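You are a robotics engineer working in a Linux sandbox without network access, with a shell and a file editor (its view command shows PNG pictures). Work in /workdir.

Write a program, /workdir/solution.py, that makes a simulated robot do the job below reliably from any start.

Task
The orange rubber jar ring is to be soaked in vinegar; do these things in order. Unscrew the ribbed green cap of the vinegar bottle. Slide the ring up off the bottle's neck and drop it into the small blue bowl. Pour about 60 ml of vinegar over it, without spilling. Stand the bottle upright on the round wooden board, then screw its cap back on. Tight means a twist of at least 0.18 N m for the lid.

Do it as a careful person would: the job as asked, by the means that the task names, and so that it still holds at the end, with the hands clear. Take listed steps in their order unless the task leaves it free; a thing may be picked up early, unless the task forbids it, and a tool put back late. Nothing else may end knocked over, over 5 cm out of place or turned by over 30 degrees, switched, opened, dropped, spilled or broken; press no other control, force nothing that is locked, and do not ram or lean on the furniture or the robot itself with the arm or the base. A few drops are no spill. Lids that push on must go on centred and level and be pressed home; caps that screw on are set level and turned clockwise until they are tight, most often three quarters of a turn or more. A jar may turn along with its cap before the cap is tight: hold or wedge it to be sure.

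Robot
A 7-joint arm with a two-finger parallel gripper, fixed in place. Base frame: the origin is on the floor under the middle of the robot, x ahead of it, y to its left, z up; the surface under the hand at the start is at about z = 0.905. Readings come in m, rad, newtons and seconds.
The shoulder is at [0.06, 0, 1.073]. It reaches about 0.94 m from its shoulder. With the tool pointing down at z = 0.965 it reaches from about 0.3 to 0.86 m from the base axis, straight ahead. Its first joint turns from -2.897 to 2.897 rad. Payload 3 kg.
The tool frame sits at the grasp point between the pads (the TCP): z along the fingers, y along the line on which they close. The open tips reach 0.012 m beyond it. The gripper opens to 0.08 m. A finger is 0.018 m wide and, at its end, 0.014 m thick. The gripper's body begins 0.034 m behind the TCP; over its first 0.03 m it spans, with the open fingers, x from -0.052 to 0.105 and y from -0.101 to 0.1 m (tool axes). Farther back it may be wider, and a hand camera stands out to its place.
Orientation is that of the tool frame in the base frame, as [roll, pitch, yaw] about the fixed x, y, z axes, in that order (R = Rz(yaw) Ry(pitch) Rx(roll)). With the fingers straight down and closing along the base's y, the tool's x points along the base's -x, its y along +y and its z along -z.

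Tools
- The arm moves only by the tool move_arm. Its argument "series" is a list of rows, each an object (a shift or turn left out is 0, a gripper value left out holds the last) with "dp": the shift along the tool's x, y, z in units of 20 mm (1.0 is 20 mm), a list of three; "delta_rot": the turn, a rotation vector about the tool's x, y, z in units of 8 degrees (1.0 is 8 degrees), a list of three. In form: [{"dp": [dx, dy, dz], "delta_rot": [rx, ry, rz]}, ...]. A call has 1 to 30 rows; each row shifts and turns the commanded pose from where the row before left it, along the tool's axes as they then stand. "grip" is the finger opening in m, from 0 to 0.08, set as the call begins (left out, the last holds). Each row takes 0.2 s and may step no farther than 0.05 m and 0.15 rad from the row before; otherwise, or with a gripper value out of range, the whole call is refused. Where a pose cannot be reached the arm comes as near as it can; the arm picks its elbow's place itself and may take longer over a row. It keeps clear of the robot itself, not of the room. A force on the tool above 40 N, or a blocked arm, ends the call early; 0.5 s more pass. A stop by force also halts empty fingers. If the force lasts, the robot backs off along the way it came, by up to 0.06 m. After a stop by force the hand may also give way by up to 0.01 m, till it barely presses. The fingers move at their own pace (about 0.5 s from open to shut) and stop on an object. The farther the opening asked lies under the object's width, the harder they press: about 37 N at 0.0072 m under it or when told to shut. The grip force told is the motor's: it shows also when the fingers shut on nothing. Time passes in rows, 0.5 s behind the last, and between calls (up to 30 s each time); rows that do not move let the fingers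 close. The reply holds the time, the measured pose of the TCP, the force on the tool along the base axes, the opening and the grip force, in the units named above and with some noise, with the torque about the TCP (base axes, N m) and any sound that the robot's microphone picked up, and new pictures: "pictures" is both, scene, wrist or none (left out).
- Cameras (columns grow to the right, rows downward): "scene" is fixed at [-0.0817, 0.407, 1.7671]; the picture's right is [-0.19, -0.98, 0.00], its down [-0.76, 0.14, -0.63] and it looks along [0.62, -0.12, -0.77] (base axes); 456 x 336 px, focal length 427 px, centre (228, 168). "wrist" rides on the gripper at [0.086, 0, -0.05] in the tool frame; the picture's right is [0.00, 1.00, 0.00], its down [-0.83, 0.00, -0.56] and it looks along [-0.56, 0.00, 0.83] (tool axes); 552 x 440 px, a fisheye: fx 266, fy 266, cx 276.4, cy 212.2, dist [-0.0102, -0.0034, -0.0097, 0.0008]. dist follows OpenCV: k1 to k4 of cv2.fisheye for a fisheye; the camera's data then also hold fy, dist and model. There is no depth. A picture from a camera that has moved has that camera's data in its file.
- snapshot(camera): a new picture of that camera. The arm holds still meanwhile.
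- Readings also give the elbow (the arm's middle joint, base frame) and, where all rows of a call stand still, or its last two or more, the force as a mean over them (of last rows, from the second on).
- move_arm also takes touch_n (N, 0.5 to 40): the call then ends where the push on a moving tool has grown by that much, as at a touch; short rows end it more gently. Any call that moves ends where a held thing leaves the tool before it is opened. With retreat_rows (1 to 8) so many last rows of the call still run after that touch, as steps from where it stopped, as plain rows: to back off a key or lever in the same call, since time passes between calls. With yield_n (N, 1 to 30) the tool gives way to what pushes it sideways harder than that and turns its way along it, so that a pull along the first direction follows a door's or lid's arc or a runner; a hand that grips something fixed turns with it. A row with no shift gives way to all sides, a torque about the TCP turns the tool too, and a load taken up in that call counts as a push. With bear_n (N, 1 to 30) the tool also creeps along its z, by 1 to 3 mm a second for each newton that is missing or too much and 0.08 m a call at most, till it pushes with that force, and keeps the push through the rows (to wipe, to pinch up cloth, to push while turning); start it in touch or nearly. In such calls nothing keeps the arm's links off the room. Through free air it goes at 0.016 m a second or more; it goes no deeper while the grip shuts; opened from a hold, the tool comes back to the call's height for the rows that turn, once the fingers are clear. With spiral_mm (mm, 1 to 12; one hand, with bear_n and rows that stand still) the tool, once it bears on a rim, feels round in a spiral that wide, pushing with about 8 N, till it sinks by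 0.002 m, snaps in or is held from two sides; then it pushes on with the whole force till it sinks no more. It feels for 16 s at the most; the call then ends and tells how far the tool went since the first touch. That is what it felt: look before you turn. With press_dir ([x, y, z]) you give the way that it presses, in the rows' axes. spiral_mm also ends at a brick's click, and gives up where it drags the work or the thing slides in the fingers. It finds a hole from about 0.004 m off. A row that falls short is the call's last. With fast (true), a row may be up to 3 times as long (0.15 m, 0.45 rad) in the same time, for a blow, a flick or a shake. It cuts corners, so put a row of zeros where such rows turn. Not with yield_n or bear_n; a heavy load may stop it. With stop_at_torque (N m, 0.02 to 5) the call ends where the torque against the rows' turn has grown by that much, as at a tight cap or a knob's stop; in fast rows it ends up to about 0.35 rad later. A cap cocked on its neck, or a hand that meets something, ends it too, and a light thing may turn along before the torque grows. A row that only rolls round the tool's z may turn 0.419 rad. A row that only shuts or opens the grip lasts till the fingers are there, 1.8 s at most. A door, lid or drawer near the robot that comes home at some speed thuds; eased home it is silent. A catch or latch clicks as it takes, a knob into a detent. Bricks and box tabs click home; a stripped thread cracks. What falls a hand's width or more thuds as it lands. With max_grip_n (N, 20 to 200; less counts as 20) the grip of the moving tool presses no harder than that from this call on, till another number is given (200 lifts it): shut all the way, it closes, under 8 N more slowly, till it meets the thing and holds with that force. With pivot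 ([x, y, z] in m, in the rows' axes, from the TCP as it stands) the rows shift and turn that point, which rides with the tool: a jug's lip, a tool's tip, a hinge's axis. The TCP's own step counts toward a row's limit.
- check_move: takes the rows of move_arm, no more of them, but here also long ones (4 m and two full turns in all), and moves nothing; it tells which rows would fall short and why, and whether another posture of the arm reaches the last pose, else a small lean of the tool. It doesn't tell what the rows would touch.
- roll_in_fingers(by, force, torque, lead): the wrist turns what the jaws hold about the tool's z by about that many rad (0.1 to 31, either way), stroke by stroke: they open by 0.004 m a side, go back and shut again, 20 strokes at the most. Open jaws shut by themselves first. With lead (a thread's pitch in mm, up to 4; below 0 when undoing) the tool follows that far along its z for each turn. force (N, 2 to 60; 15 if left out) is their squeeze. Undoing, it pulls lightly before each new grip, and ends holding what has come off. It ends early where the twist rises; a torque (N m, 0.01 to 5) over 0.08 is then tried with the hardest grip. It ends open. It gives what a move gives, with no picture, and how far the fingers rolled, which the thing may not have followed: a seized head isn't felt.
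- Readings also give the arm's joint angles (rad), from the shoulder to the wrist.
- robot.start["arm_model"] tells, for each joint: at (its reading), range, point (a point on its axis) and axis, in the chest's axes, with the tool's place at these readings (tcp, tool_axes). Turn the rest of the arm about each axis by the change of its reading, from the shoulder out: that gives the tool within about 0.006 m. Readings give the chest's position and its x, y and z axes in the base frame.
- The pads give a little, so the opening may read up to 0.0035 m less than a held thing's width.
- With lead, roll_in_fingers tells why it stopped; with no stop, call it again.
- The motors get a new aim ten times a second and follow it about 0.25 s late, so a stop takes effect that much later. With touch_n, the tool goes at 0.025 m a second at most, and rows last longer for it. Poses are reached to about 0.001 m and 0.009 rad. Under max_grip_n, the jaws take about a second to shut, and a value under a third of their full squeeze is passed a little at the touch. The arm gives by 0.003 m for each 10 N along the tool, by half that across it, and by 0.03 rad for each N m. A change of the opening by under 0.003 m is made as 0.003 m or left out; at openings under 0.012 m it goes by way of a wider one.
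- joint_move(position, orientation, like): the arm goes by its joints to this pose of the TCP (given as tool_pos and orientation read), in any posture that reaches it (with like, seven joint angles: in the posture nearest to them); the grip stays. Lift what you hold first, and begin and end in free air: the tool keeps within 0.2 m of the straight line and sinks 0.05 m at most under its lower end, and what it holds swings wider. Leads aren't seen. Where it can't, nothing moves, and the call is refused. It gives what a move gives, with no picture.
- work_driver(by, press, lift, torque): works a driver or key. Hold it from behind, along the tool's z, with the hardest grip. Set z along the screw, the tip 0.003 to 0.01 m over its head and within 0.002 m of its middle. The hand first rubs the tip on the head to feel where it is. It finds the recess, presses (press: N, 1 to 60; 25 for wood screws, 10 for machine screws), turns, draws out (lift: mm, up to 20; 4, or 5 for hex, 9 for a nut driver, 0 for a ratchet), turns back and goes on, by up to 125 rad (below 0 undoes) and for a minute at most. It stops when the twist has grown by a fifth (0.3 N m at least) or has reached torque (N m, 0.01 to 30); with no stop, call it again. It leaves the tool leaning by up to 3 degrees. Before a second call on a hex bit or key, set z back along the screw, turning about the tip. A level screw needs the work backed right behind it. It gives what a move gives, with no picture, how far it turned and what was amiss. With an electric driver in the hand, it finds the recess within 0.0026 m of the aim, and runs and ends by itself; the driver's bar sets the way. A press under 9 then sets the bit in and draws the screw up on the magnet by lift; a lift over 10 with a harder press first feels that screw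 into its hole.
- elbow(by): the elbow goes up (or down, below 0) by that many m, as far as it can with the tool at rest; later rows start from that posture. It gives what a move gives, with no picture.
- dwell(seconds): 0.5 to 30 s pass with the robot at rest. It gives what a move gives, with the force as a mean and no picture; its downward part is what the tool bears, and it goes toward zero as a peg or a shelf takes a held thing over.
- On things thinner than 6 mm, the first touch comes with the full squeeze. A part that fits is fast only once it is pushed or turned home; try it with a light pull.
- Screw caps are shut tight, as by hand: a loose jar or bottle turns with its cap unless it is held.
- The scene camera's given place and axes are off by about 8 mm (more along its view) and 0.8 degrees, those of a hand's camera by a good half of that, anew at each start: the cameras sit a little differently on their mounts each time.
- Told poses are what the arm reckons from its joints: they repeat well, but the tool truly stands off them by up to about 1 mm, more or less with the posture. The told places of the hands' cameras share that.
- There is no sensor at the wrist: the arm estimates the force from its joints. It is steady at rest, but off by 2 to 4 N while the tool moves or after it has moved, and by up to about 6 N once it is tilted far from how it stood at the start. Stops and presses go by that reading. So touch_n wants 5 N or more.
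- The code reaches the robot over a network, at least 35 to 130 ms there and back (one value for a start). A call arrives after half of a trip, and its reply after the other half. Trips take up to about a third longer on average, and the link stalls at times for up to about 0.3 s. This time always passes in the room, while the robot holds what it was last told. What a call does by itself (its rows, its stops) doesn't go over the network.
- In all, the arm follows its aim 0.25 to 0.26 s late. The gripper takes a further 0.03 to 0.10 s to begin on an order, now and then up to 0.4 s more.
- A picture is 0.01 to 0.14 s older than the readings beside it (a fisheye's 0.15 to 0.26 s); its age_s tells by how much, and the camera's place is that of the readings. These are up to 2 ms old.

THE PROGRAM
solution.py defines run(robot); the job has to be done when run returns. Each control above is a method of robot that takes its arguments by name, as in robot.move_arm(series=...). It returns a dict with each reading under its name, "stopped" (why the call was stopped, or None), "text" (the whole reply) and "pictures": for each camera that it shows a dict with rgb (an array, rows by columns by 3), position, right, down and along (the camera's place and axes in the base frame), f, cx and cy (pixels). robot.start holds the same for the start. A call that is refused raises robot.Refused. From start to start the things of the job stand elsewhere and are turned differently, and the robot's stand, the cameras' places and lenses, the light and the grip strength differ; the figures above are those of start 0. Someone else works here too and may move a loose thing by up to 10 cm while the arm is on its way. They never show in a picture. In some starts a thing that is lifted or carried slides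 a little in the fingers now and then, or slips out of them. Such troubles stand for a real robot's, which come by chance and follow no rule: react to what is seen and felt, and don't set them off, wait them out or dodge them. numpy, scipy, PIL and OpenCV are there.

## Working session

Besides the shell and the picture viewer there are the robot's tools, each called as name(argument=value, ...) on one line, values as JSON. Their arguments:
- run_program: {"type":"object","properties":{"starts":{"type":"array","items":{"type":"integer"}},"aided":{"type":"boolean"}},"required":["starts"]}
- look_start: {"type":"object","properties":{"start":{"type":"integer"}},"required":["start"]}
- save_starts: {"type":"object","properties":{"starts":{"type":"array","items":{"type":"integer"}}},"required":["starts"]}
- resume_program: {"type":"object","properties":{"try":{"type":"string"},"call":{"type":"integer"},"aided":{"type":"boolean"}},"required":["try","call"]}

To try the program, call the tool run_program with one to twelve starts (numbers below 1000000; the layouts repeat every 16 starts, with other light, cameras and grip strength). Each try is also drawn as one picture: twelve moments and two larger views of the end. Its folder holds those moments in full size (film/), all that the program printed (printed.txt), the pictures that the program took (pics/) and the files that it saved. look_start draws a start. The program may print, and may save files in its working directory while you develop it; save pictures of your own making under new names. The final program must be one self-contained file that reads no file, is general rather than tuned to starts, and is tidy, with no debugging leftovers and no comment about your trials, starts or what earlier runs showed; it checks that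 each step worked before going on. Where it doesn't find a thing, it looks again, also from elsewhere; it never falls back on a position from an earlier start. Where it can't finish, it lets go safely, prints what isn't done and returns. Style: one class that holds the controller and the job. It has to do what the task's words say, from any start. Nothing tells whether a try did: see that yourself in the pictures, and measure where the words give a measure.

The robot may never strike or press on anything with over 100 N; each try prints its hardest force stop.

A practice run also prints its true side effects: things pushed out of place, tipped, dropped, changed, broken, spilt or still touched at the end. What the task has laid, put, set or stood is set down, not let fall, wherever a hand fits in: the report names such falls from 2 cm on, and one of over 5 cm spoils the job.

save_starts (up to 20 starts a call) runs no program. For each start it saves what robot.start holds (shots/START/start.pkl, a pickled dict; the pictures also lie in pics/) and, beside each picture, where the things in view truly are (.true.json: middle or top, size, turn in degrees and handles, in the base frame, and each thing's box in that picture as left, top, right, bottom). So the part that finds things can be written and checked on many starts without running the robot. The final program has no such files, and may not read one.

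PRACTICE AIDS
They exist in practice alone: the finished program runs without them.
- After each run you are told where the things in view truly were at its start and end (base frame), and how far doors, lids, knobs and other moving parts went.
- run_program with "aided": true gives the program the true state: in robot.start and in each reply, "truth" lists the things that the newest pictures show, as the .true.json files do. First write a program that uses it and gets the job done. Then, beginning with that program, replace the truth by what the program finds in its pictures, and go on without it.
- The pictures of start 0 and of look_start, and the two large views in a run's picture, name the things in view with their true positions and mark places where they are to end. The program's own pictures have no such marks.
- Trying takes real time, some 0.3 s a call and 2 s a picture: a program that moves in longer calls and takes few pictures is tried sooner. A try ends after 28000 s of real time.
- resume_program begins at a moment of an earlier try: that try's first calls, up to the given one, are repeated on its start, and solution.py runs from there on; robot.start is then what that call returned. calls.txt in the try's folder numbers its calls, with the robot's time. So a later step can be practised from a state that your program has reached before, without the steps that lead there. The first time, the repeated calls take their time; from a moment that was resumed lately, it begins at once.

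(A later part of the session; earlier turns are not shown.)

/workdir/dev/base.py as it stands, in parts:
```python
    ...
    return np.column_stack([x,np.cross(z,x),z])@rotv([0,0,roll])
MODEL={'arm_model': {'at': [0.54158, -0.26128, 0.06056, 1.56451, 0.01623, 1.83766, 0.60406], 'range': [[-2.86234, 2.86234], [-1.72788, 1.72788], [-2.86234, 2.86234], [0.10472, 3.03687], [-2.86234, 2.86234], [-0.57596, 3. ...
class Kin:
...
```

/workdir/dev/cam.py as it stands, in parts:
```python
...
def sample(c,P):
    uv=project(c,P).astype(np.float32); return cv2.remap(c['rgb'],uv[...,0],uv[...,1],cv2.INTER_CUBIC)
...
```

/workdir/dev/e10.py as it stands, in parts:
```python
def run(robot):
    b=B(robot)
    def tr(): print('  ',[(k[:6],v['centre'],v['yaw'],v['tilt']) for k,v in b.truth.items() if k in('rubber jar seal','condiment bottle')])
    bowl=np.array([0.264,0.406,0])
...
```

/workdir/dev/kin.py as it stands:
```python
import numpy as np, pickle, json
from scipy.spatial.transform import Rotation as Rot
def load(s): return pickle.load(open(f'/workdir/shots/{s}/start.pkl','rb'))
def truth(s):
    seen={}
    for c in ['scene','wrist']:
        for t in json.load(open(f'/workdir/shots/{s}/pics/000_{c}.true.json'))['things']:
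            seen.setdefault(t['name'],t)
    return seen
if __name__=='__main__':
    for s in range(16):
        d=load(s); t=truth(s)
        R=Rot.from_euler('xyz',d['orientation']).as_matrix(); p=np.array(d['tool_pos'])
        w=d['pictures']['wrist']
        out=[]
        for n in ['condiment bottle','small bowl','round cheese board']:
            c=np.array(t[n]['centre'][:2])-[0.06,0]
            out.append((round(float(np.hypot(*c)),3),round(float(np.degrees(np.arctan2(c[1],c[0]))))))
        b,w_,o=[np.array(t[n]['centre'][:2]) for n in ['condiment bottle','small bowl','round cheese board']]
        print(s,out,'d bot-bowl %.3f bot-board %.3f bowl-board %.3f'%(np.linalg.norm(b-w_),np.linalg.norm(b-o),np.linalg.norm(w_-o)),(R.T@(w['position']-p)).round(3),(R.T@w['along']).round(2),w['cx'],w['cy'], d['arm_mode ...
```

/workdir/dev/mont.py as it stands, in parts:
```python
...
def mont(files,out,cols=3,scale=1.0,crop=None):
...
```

View /tmp/a.png

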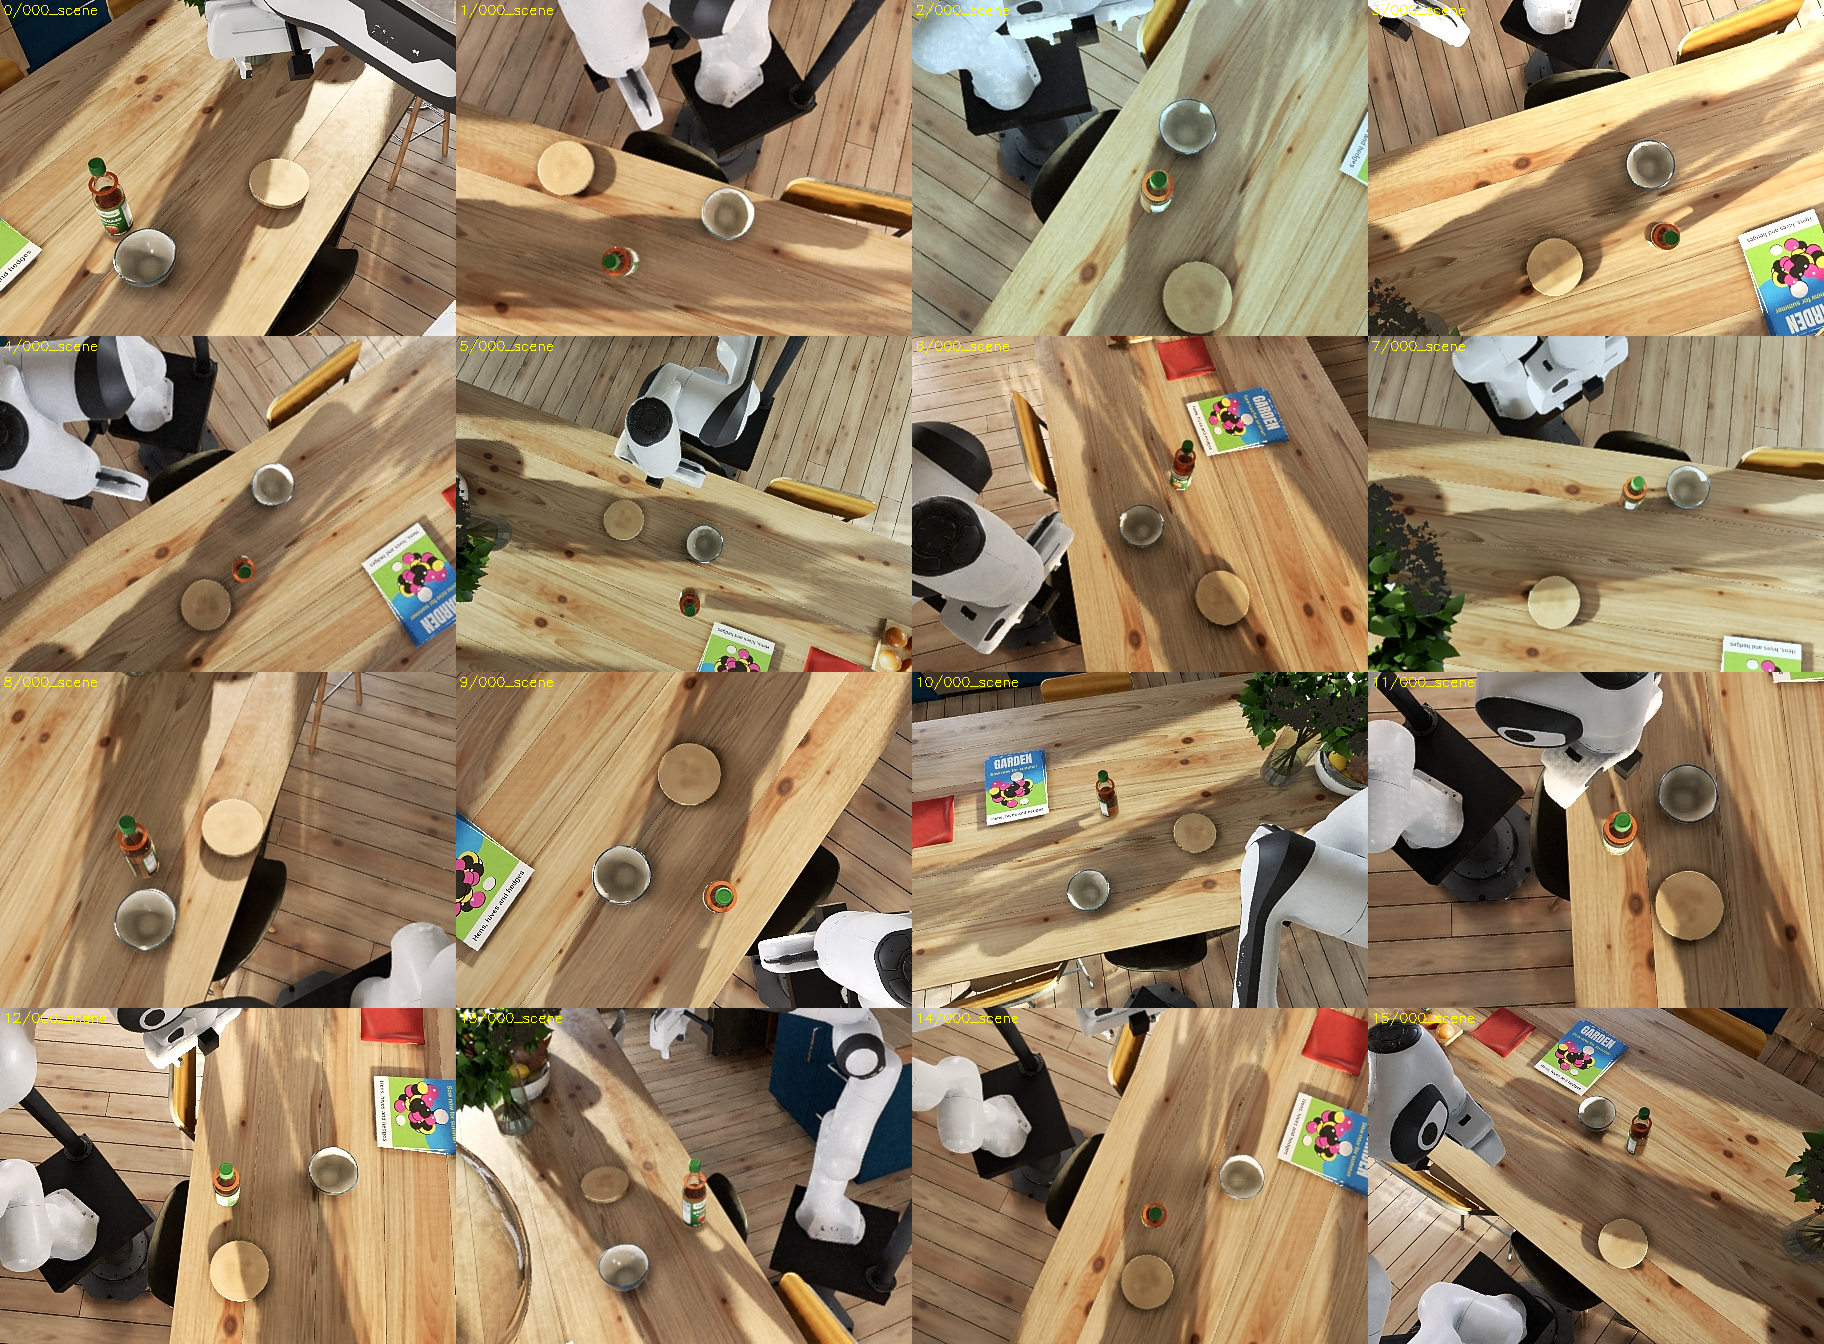

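View /tmp/b.png

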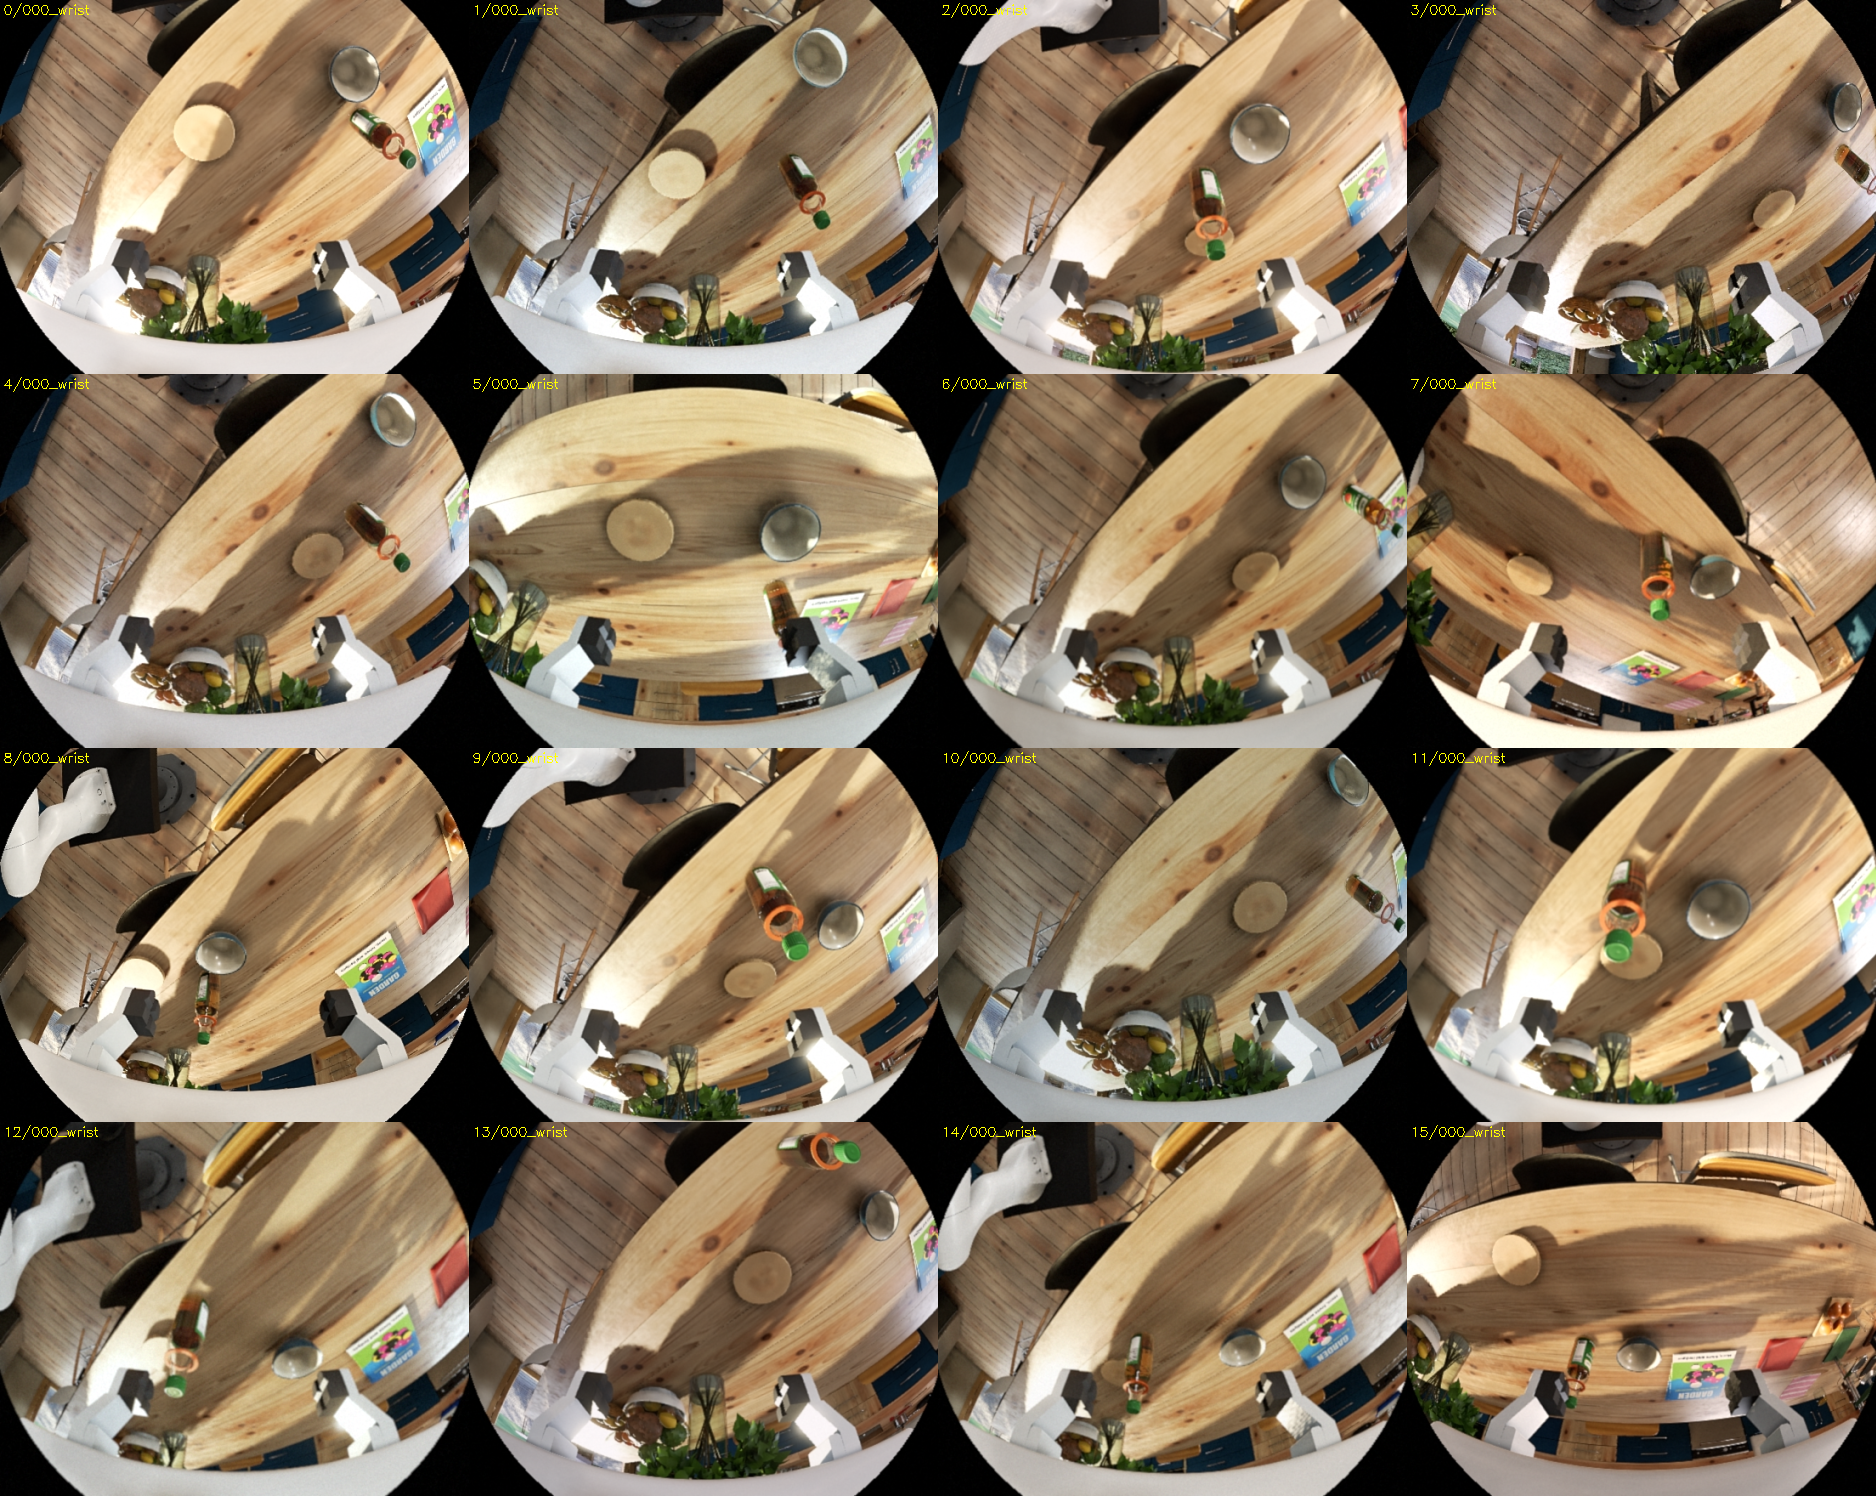

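```bash
cd /workdir; cat runs/*/printed.txt | grep -o -i -E "(stop[a-z]*[: ][^|]*|out of reach[^|]*|[^|]*fell short[^|]*|sound[^|]*|heard[^|]*)" | sed -E 's/[-0-9.]+/N/g' | sort | uniq -c | sort -rn | head -40; ls runs/011_start1; head -20 runs/011_start1/calls.txt; sed -n 1,40p runs/004_start1/printed.txt | cut -c1-420
```

```text
    100 stop None
      4 stop stopped in row N: the held thing left the tool; the commanded pose is now the measured one
      2 stopped in row N: the held thing left the tool; the commanded pose is now the measured one [('rubber', [N, N, N], [N, N, N], N, N)]
      2 stopped in row N: the held thing left the tool; the commanded pose is now the measured one [('rubber', [N, N, N], N, N)]
      2 stopped in row N: the force on the tool changed by as much as was asked; the commanded pose now lies on the row's line, as far along as the tool got
      1 stops so far: N, the hardest at N N 
      1 stops so far: N, the hardest at N N
      1 stop stopped in row N: the force on the tool passed its limit at N N (the readings are from after the stop); the commanded pose is now the measured one
      1 stop stopped in row N: the force on the tool changed by as much as was asked; the commanded pose now lies on the row's line, as far along as the tool got
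      1 out of reach, approached as far as the arm can: row N (row N: the arm is stretched; short by N m and N rad)
      1 out of reach, approached as far as the arm can: row N (row N: joint N at its end (N is at the shoulder); short by N m and N rad) 
      1 out of reach' in o['text']: print(o['text']); raise RuntimeError('reach')
calls.txt
film
film.png
pics
printed.txt
solution.py
1 2.5 s move_arm
2 3.5 s move_arm
3 5.0 s move_arm
4 6.6 s move_arm
5 7.7 s move_arm
6 8.9 s move_arm
7 10.1 s move_arm
8 11.2 s move_arm
9 12.4 s move_arm
10 13.6 s move_arm
11 16.6 s move_arm
12 19.6 s move_arm
13 22.6 s move_arm
14 25.5 s move_arm
15 28.5 s move_arm
16 30.1 s move_arm
17 30.1 s snapshot
18 32.1 s move_arm
19 33.2 s move_arm
20 38.7 s joint_move
dict_keys(['stopped', 'text', 'clock', 'tool_pos', 'orientation', 'ft_force', 'torque', 'grip_width', 'grasp_force', 'joint angles', 'elbow', "joints allow a turn about the tool's z of", 'chest position', 'chest axes', 'truth', 'pictures', 'arm_model'])
up t 34.6 p [0.547  0.3916 1.1874] F [-0.5, 2.8, 1.3] T [-0.23, -0.03, -0.09] w 0.0308 gf 40.6 q [-0.09  1.49  2.26  1.4  -1.6   2.26 -3.64] stop None
over t 35.5 p [0.5479 0.391  1.1862] F [0.4, 0.6, 0.1] T [-0.11, 0.04, -0.03] w 0.0308 gf 40.9 q [-0.1   1.48  2.24  1.4  -1.58  2.24 -3.64] stop None
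near t 36.7 p [0.5472 0.3927 1.1366] F [-1.1, 1.1, 1.1] T [-0.22, -0.17, -0.11] w 0.0308 gf 41.3 q [-0.23  1.47  2.09  1.54 -1.48  2.08 -3.61] stop stopped in row 3: the force on the tool passed its limit at 40 N (the readings are from after the stop); the commanded pose is now the measured one
-- touch | clock: 37.6 | tool_pos: [0.547, 0.3927, 1.1366] | orientation: [3.133, 0.0, 1.831] | ft_force: [-1.6, -0.5, 0.5] | torque: [0.03, -0.08, -0.06] | grip_width: 0.0308 | grasp_force: 40.6 | joint angles: [-0.229, 1.463, 2.082, 1.536, -1.475, 2.079, -3.615] | elbow: [0.3781, 0.0, 1.147] | out of reach, approached as far as the arm can: row 1 (row 1: joint 7 at its end (1 is at the shoulder); short by 0.014 m a
    [('condim', [0.547, 0.393, 1.022], -176.0, 0), ('rubber', [0.547, 0.393, 1.078], -176.0, 0), ('lid', [0.546, 0.393, 1.136], 167.0, 0)]
open t 39.5 p [0.5481 0.3921 1.1364] F [-1.9, 0.5, 0.5] T [0.0, -0.09, -0.06] w 0.06 gf 0.1 q [-0.23  1.46  2.08  1.53 -1.48  2.08 -3.62] stop None
    [('condim', [0.547, 0.392, 1.021], -176.0, 0), ('rubber', [0.547, 0.392, 1.078], -176.0, 0), ('lid', [0.547, 0.392, 1.136], 167.0, 0)]
up t 40.2 p [0.5465 0.3955 1.1342] F [-0.7, 0.5, -0.1] T [-0.11, 0.04, -0.03] w 0.06 gf 0.1 q [-0.19  1.52  2.14  1.54 -1.55  2.13 -3.64] stop None
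    [('condim', [0.547, 0.392, 1.021], -176.0, 0), ('rubber', [0.547, 0.392, 1.078], -176.0, 0), ('lid', [0.547, 0.392, 1.136], 167.0, 0)]
up t 41.0 p [0.5463 0.3937 1.1423] F [-1.8, 1.8, 0.9] T [-0.14, -0.06, -0.1] w 0.0798 gf 0.1 q [-0.19  1.51  2.14  1.52 -1.54  2.14 -3.65] stop None
[ 0.1165 -0.2047  0.0261  2.1559  1.6356  1.4244  1.1858] True
-- jump | clock: 48.4 | tool_pos: [0.545, 0.2642, 1.3001] | orientation: [0.697, -1.571, -2.283] | ft_force: [-3.5, -0.7, 0.1] | torque: [0.15, 0.16, -0.14] | grip_width: 0.0798 | grasp_force: 0.0 | joint angles: [0.079, -0.202, 0.061, 2.155, 1.641, 1.435, 1.183] | elbow: [0.0771, 0.0062, 1.3992] | chest position: [-0.0001, -0.0, 1.073] | chest axes: [[1.0, 0.0, -0.0001], [0.0, 1.0, 0.0], [0.0001, 0.0, 1.0]] | stops 
look t 50.0 p [0.5444 0.2635 1.0999] F [-3.6, -2.7, 1.0] T [0.12, 0.23, -0.15] w 0.0798 gf 0.2 q [0.08 0.06 0.05 2.32 1.68 1.47 0.75] stop None
look t 51.2 p [0.5444 0.264  1.0207] F [-4.0, -1.2, 1.8] T [0.03, 0.3, -0.24] w 0.0798 gf 0.2 q [0.08 0.22 0.06 2.32 1.69 1.48 0.59] stop None
look t 52.2 p [0.545  0.3243 1.0194] F [-2.7, -1.5, 2.0] T [-0.01, 0.26, -0.14] w 0.0798 gf 0.1 q [0.15 0.26 0.12 2.27 1.78 1.39 0.59] stop None
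look t 54.7 p [0.5895 0.2707 1.0997] F [-2.1, -2.3, 0.6] T [0.01, 0.26, -0.18] w 0.0798 gf 0.1 q [ 0.1   0.36 -0.    1.9   1.42  1.75  0.86] stop None
look t 55.9 p [0.5896 0.2709 1.0195] F [-3.0, -1.0, 1.6] T [0.03, 0.05, -0.1] w 0.0798 gf 0.1 q [0.1  0.5  0.   1.9  1.4  1.72 0.73] stop None
look t 57.0 p [0.57   0.3276 1.0193] F [-2.4, -1.2, -0.7] T [0.25, 0.16, -0.1] w 0.0798 gf 0.1 q [0.16 0.47 0.06 1.94 1.46 1.63 0.73] stop None
look t 59.3 p [0.6282 0.2924 1.1004] F [-3.3, -2.6, -0.7] T [0.23, 0.14, -0.31] w 0.0798 gf 0.1 q [0.08 0.72 0.07 1.35 1.25 2.02 1.02] stop None
look t 60.5 p [0.6285 0.2925 1.0202] F [-1.9, -2.5, 1.1] T [0.15, 0.09, -0.08] w 0.0798 gf 0.0 q [0.09 0.83 0.07 1.35 1.2  1.98 0.9 ] stop None
look t 61.5 p [0.591  0.3394 1.0201] F [-1.4, -1.5, 0.1] T [0.07, 0.04, -0.13] w 0.0798 gf 0.0 q [0.18 0.73 0.06 1.51 1.24 1.9  0.85] stop None
```

```bash
cd /workdir; cat > /tmp/o.py <<'E'
import sys; sys.path.insert(0,'dev')
from cam import *; from kin import *; from mont import mont
ims=[]
for s in [1,3,5,7,10,13,14,15]:
    d=load(s); t=truth(s)
    xs=np.arange(1.4,-0.1,-0.004); ys=np.arange(1.1,-0.9,-0.004)
    P=np.stack([*np.meshgrid(xs,ys,indexing='ij'),np.full((len(xs),len(ys)),0.905)],-1)
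    for cam in ('wrist',):
        c=d['pictures'][cam]
        for k in ('position','right','down','along'): c[k]=np.array(c[k])
        im=sample(c,P)[:,:,::-1].copy()
        def px(p): return (int((1.1-p[1])/0.004),int((1.4-p[0])/0.004))
        for n,r in (('condiment bottle',0.033),('small bowl',0.065),('round cheese board',0.075)): cv2.circle(im,px(t[n]['centre']),int(r/0.004),(0,0,255),1)
        for r in (0.4,0.6,0.8,1.0): cv2.circle(im,px((0.06,0)),int(r/0.004),(255,255,0),1)
        cv2.putText(im,str(s),(5,15),0,0.6,(0,255,255),2)
        ims.append(im)
mont(ims,'/tmp/a.png',4)
E
python3 /tmp/o.py
```

```text
(no output)
```

View /tmp/a.png

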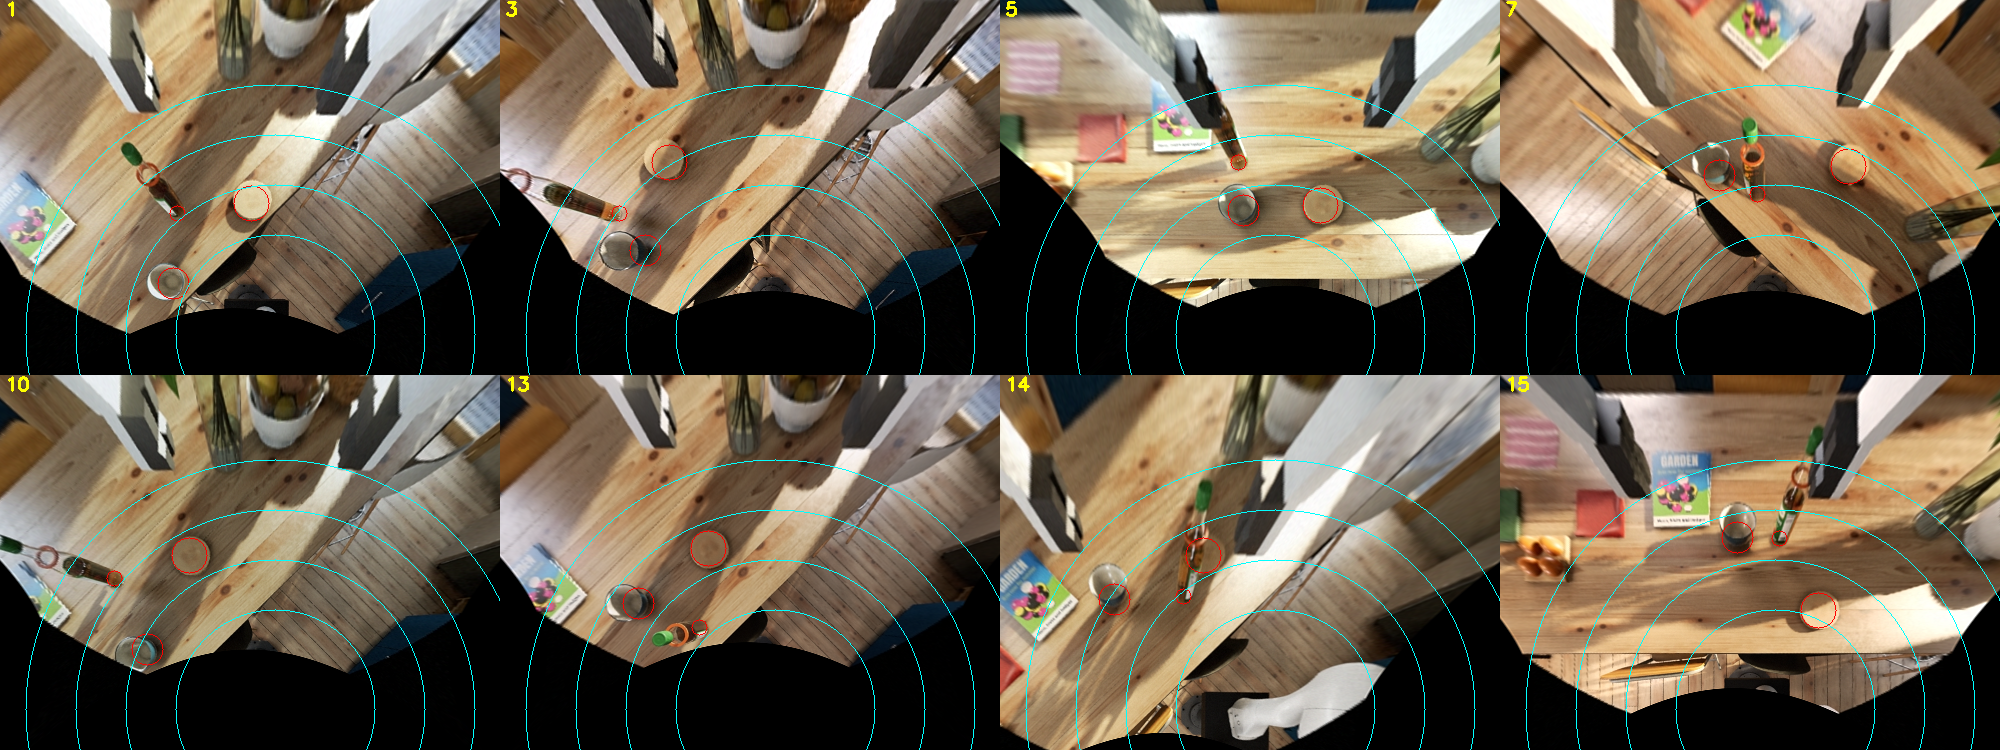

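View /workdir/start0/pics/000_scene.png

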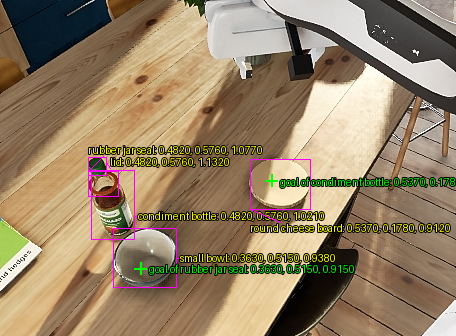

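```bash
mkdir -p /workdir/src; cd /workdir/src; cat > a_head.py <<'E'
"""Soaks a jar ring in vinegar.

The robot unscrews the bottle's cap, slides the ring off the neck into the bowl, pours 60 ml over it,
stands the bottle on the board and screws the cap back on. Lengths are in metres, angles in radians.
"""
import cv2
import numpy as np
from scipy.optimize import least_squares
from scipy.spatial.transform import Rotation

UP = np.array([0.0, 0.0, 1.0])
DEG = np.pi / 180

# The things of the job. Heights count from what the thing stands on.
TABLE_GUESS = 0.905
BOTTLE_R, NECK_R, BOTTLE_H, SHOULDER_H = 0.033, 0.0135, 0.233, 0.165
CAP_R, CAP_H, CAP_SEAT = 0.016, 0.018, 0.218
RING_R, RING_HOLE_R, RING_SEAT = 0.030, 0.023, 0.1725
BOWL_R, BOWL_H = 0.065, 0.066
BOARD_R, BOARD_H = 0.075, 0.014

# The hand as spheres in the tool frame: x, y, z, radius.
FINGER_SPHERES = [(0, y, z, 0.012) for y in (-0.047, 0.047) for z in (0.0, -0.02)]
HAND_SPHERES = [(0, y, -0.068, 0.035) for y in (-0.068, -0.025, 0.025, 0.068)] + [
    (0.045, 0, -0.07, 0.033), (0.083, 0, -0.062, 0.027), (0, 0, -0.13, 0.055), (0, 0, -0.19, 0.055),
    (0, 0, -0.25, 0.055)]

GRASP_H = 0.115         # where the fingers take the bottle's body
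GRASP_BACK = 0.003      # how far short of the bottle's axis they stay
WANTED_ML = 60.0
NEWTON_PER_ML = 0.0099


def turn(vector):
    """The rotation matrix of a rotation vector."""
    return Rotation.from_rotvec(vector).as_matrix()


def unturn(matrix):
    """The rotation vector of a rotation matrix."""
    return Rotation.from_matrix(matrix).as_rotvec()


def way(heading):
    """The level unit vector with this heading."""
    return np.array([np.cos(heading), np.sin(heading), 0.0])


def attitude(heading, tilt, roll=0.0):
    """Tool axes whose z leans by tilt from straight down toward heading; at roll 0 the camera is on top."""
    z = way(heading) * np.sin(tilt) - UP * np.cos(tilt)
    x = way(heading) * np.cos(tilt) + UP * np.sin(tilt)
    return np.column_stack([x, np.cross(z, x), z]) @ turn([0, 0, roll])


def roll_pitch_yaw(matrix):
    """Angles about the fixed axes, well defined also for a level tool."""
    yaw = np.arctan2(matrix[1, 0], matrix[0, 0]) if np.hypot(matrix[0, 0], matrix[1, 0]) > 1e-6 else 0.0
    rest = turn([0, 0, -yaw]) @ matrix
    return [float(np.arctan2(-rest[1, 2], rest[1, 1])), float(np.arctan2(-rest[2, 0], rest[0, 0])), float(yaw)]


def between(start, end, step, swing):
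    """The poses after start on the straight way to end, at most step and swing apart."""
    (p0, r0), (p1, r1) = start, end
    spin = unturn(r0.T @ r1)
    count = max(1, int(np.ceil(max(np.linalg.norm(p1 - p0) / step, np.linalg.norm(spin) / swing) - 1e-9)))
    return [(p0 + (p1 - p0) * k / count, r0 @ turn(spin * k / count)) for k in range(1, count + 1)]


def at(place, height):
    """The point at this height over a place."""
    return np.array([place[0], place[1], height])


def apart(a, b):
    """The level distance between two places."""
    return float(np.hypot(a[0] - b[0], a[1] - b[1]))

E
cat > c_plan.py <<'E'
    # ------------------------------------------------------------------ kinematics and planning

    def load_arm(self, start):
        model, chest = start['arm_model'], np.array(start['chest position'])
        self.rest = np.array(model['at'])
        self.limits = np.array(model['range']).T
        self.pivots = np.array(model['point']) + chest
        self.axes = np.array(model['axis']) / np.linalg.norm(model['axis'], axis=1)[:, None]
        self.rest_p = np.array(model['tcp']) + chest
        self.rest_r = turn(unturn(np.array(model['tool_axes']).T))
        self.shoulder = self.pivots[1]

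    def bearing(self, place):
        return np.arctan2(place[1] - self.shoulder[1], place[0] - self.shoulder[0])

    def forward(self, q):
        """Tool positions, tool axes, joint points and joint axes for a stack of postures."""
        rot, shift = np.tile(np.eye(3), (len(q), 1, 1)), np.zeros((len(q), 3))
        points, axes = np.empty((len(q), 7, 3)), np.empty((len(q), 7, 3))
        for i in range(7):
            points[:, i], axes[:, i] = rot @ self.pivots[i] + shift, rot @ self.axes[i]
            cross = np.cross(np.eye(3), self.axes[i])
            angle = (q[:, i] - self.rest[i])[:, None, None]
            rot = rot @ (np.eye(3) + np.sin(angle) * cross + (1 - np.cos(angle)) * (cross @ cross))
            shift = points[:, i] - rot @ self.pivots[i]
        return rot @ self.rest_p + shift, rot @ self.rest_r, points, axes

    def solve(self, q, p, r, rounds):
        """Least-change inverse kinematics for a stack of poses: postures, errors left and dexterity."""
        for k in range(rounds + 1):
            now_p, now_r, points, axes = self.forward(q)
            error = np.concatenate([p - now_p, 0.3 * unturn(r @ now_r.transpose(0, 2, 1))], 1)
            jacobian = np.concatenate([np.cross(axes, now_p[:, None] - points), 0.3 * axes], 2)
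            square = jacobian.transpose(0, 2, 1) @ jacobian
            if k < rounds:
                change = (jacobian @ np.linalg.solve(square + 1e-4 * np.eye(6), error[..., None]))[..., 0]
                change *= np.minimum(1, 0.5 / (np.abs(change).max(1, keepdims=True) + 1e-9))
                q = np.clip(q + change, *self.limits)
        return q, np.linalg.norm(error, axis=1), np.sqrt(np.abs(np.linalg.eigvalsh(square)[:, 0]))

    def obstacles(self):
        """What stands on the table, as named upright cylinders: place, radius, top."""
        found = []
        if self.bottle is not None and self.held != 'bottle':
            found += [('bottle', self.bottle, BOTTLE_R, self.bottle[2] + SHOULDER_H + 0.01),
                      ('bottle', self.bottle, CAP_R, self.bottle[2] + CAP_SEAT + CAP_H)]
        if self.bowl is not None:
            found.append(('bowl', self.bowl, BOWL_R, self.table + BOWL_H))
        if self.board is not None:
            found.append(('board', self.board, BOARD_R, self.table + BOARD_H))
        if self.cap is not None:
            found.append(('cap', self.cap, CAP_R, self.cap[2] + CAP_H))
        return found

    def held_spheres(self):
        if self.held == 'bottle':
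            return ([(h - GRASP_H, 0, GRASP_BACK, BOTTLE_R) for h in (0.03, 0.07, 0.11, 0.14)]
                    + [(h - GRASP_H, 0, GRASP_BACK, 0.02) for h in (0.18, 0.22)])
        return {'cap': [(0, 0, 0.004, 0.02)], 'ring': [(0, 0, 0, 0.038)]}.get(self.held, [])

    def clearance(self, q, meant=()):
        """The least gap of arm, hand and held thing for a stack of postures.

        The hand may come close to what is named in meant; the arm never may.
        """
        p, r, points, axes = self.forward(q)
        tips = np.array(FINGER_SPHERES + self.held_spheres())
        hand = np.vstack([tips, HAND_SPHERES])
        elbow, wrist = points[:, 3], points[:, 4]
        arm = np.stack([elbow, (elbow + wrist) / 2, wrist + 0.05 * axes[:, 5], wrist - 0.05 * axes[:, 5]], 1)
        centres = np.concatenate([p[:, None] + hand[:, :3] @ r.transpose(0, 2, 1), arm], 1)
        radii = np.concatenate([hand[:, 3], [0.09, 0.075, 0.068, 0.068]])
        gaps = centres[..., 2] - radii - self.table
        if 'table' in meant:
            gaps[:, :len(tips)] = 1.0
        for name, place, radius, top in self.obstacles():
            side = np.linalg.norm(centres[..., :2] - place[:2], axis=-1) - radius
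            gap = np.hypot(np.maximum(side, 0), np.maximum(centres[..., 2] - top, 0)) - radii
            if name in meant:
                gap[:, :len(tips) + 6] = 1.0
            gaps = np.minimum(gaps, gap)
        return gaps.min(1)

    def seeds(self, place):
        bearing = self.bearing(place)
        return np.array([self.q] + [[bearing - 0.5 * swivel, 0.4, swivel, 1.6, forearm, 1.4, hand]
                                    for swivel in (-0.8, 0.0, 0.8) for forearm in (-1.4, 0.0, 1.4)
                                    for hand in (-2.6, -0.8, 1.0)])

    def rate(self, paths, meant=()):
        """Ranks the ways to run through any of these equally long lists of poses.

        Gives (cost, index of the path, first posture, last posture), cheapest first.
        """
        seeds = self.seeds(paths[0][0][0])
        ps = np.array([[p for p, _ in path] for path in paths])
        rs = np.array([[r for _, r in path] for path in paths])
        index = np.repeat(np.arange(len(paths)), len(seeds))
        first, error, _ = self.solve(np.tile(seeds, (len(paths), 1)), ps[index, 0], rs[index, 0], 16)
        keep = error < 1e-3
        first, index = first[keep], index[keep]
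        q, cost = first, np.zeros(len(first))
        for k in range(ps.shape[1]):
            if not len(q):
                return []
            q, error, dexterity = self.solve(q, ps[index, k], rs[index, k], 3)
            room = np.minimum(q - self.limits[0], self.limits[1] - q)
            room[:, 3] = np.minimum(room[:, 3], q[:, 3] - 0.5)
            gap = self.clearance(q, meant)
            elbow = self.forward(q)[2][:, 3, 2] - self.shoulder[2]
            cost = np.maximum(cost, 2 * np.exp(-room / 0.15).sum(1) + 3 * np.exp(-np.maximum(gap, 0) / 0.02)
                              + 0.04 / (dexterity + 1e-3) + 0.5 * np.exp(-elbow / 0.1))
            keep = (error < 1e-3) & (room.min(1) > 0.08) & (gap > 0.008) & (q[:, 1] > -0.9) & (elbow > 0.05)
            q, first, index, cost = q[keep], first[keep], index[keep], cost[keep]
        return [(cost[i], index[i], first[i], q[i]) for i in np.argsort(cost)]

    def route(self, start, goal):
        """Postures that lead from start to goal clear of everything, or None."""
        middle = (start + goal)[None] / 2
        p, r, _, _ = self.forward(middle)
        for rise in (0.0, 0.1, 0.2):
            via, error, _ = self.solve(middle, p + rise * UP, r, 12)
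            share = np.linspace(0, 1, 13)[:, None]
            line = np.vstack([start + (via - start) * share[:-1], via + (goal - via) * share])
            ps, rs, _, _ = self.forward(line)
            gaps = self.clearance(line)
            upright = self.held != 'bottle' or rs[:, 2, 0].min() > np.cos(20 * DEG)
            if error[0] > 1e-3 or not upright or gaps.min() < min(0.03, gaps[0] - 0.002, gaps[-1] - 0.002):
                continue
            for stops in ([24], [12, 24], [6, 12, 18, 24])[int(rise > 0):]:
                legs = [ps[a:b + 1] for a, b in zip([0] + stops, stops)]
                if all(np.linalg.norm(leg - np.linspace(leg[0], leg[-1], len(leg)), axis=1).max() < 0.15
                       and leg[:, 2].min() > min(leg[0, 2], leg[-1, 2]) - 0.035 for leg in legs):
                    return line[stops]
        return None

    def choose(self, paths, meant=(), extra=None):
        """The best path that the arm can get to from where it is: its index and the route, or None."""
        ranked = [(cost + 0.08 * np.abs(first - self.q).max() + (0 if extra is None else extra[index]), index, first)
                  for cost, index, first, _ in self.rate(paths, meant)]
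        for _, index, first in sorted(ranked, key=lambda item: item[0])[:150]:
            route = self.route(self.q, first)
            if route is not None:
                return index, route
        return None

E
cat > /tmp/t.py <<'E'
import sys,time; sys.path.insert(0,'/workdir/dev')
from kin import load,truth
src=open('/workdir/src/a_head.py').read()+'\nclass Job:\n'+open('/workdir/src/c_plan.py').read()
exec(src)
np.set_printoptions(precision=2,suppress=True,linewidth=200)
def mk(s):
    d=load(s); t=truth(s); j=Job(); j.load_arm(d); j.q=np.array(d['joint angles']); j.table=0.905; j.held=None; j.cap=None
    j.bottle=at(t['condiment bottle']['centre'],0.905); j.bowl=at(t['small bowl']['centre'],0.905); j.board=at(t['round cheese board']['centre'],0.905)
    return j
if __name__=='__main__':
  j=mk(1); j.bowl=j.board=None
  for r in (0.42,0.5,0.6,0.7,0.72,0.74,0.77,0.8,0.83,0.87):
    j.bottle=np.array([0.06+r,0,0.919]); c=at(j.bottle,0.919+0.233); out=[]
    t0=time.time()
    for tilt,roll in ((0,0),(10,np.pi),(20,np.pi),(20,0),(30,0),(30,np.pi),(40,0),(40,np.pi),(60,0)):
        for S in (200,160,130,100,80,60):
            hs=np.arange(-180,180,15) if tilt==0 else np.arange(-60,61,10)+S/2
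            paths=[[(c+0.06*UP,attitude(h*DEG,tilt*DEG,roll))]+[(c,attitude((h-a)*DEG,tilt*DEG,roll)) for a in np.linspace(0,S,11)] for h in hs]
            rk=j.rate(paths,('bottle',))
            if rk and rk[0][0]<2.2: out.append('t%d%s S%d h%d c%.1f'%(tilt,'u' if roll else '',S,hs[rk[0][1]],rk[0][0])); break
    print(r,out,round(time.time()-t0,1))
E
python3 /tmp/t.py
```

```text
0.42 ['t0 S200 h-45 c0.4', 't10u S200 h150 c0.4', 't20u S200 h150 c0.5', 't20 S200 h40 c1.1', 't30 S160 h20 c0.7', 't30u S200 h130 c0.6', 't40 S160 h20 c1.2', 't40u S200 h90 c0.9', 't60 S100 h110 c1.4'] 1.3
0.5 ['t0 S200 h-30 c0.4', 't10u S200 h140 c0.4', 't20u S200 h150 c0.4', 't20 S200 h40 c0.8', 't30 S200 h40 c1.1', 't30u S200 h160 c0.5', 't40 S160 h20 c0.6', 't40u S200 h150 c0.6', 't60 S160 h130 c1.5'] 1.1
0.6 ['t0 S200 h-30 c0.4', 't10u S200 h130 c0.5', 't20u S200 h130 c0.5', 't20 S200 h40 c1.3', 't30 S200 h40 c0.9', 't30u S200 h120 c0.6', 't40 S160 h30 c0.9', 't40u S200 h110 c0.7', 't60 S130 h125 c1.3'] 1.1
0.7 ['t0 S200 h-45 c1.0', 't10u S200 h90 c1.1', 't20u S200 h90 c1.3', 't20 S130 h25 c1.0', 't30 S130 h25 c1.3', 't30u S200 h90 c1.9', 't40 S130 h35 c0.9', 't40u S160 h80 c0.7', 't60 S80 h-10 c1.0'] 1.5
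0.72 ['t10u S160 h60 c1.2', 't20u S160 h70 c1.0', 't20 S130 h35 c1.5', 't30 S130 h35 c1.4', 't30u S160 h80 c0.8', 't40 S130 h35 c1.2', 't40u S160 h80 c0.7', 't60 S100 h20 c1.2'] 1.8
0.74 ['t10u S130 h45 c1.5', 't20u S160 h70 c1.7', 't20 S100 h20 c1.0', 't30 S100 h20 c0.9', 't30u S160 h70 c1.6', 't40 S100 h20 c0.8', 't40u S160 h80 c1.1', 't60 S100 h20 c1.2'] 1.9
0.77 ['t20u S100 h40 c1.1', 't20 S100 h30 c1.9', 't30 S100 h30 c1.1', 't30u S130 h55 c1.4', 't40 S100 h30 c0.9', 't40u S130 h65 c0.8', 't60 S100 h20 c1.1'] 2.2
0.8 ['t30 S80 h30 c1.3', 't30u S100 h40 c1.5', 't40 S80 h20 c0.9', 't40u S100 h50 c0.8', 't60 S100 h30 c1.0'] 2.5
0.83 ['t30 S60 h20 c2.1', 't30u S60 h20 c1.6', 't40 S80 h30 c1.3', 't40u S80 h40 c1.1', 't60 S80 h20 c0.9'] 2.4
0.87 ['t60 S80 h30 c1.5'] 2.1
```

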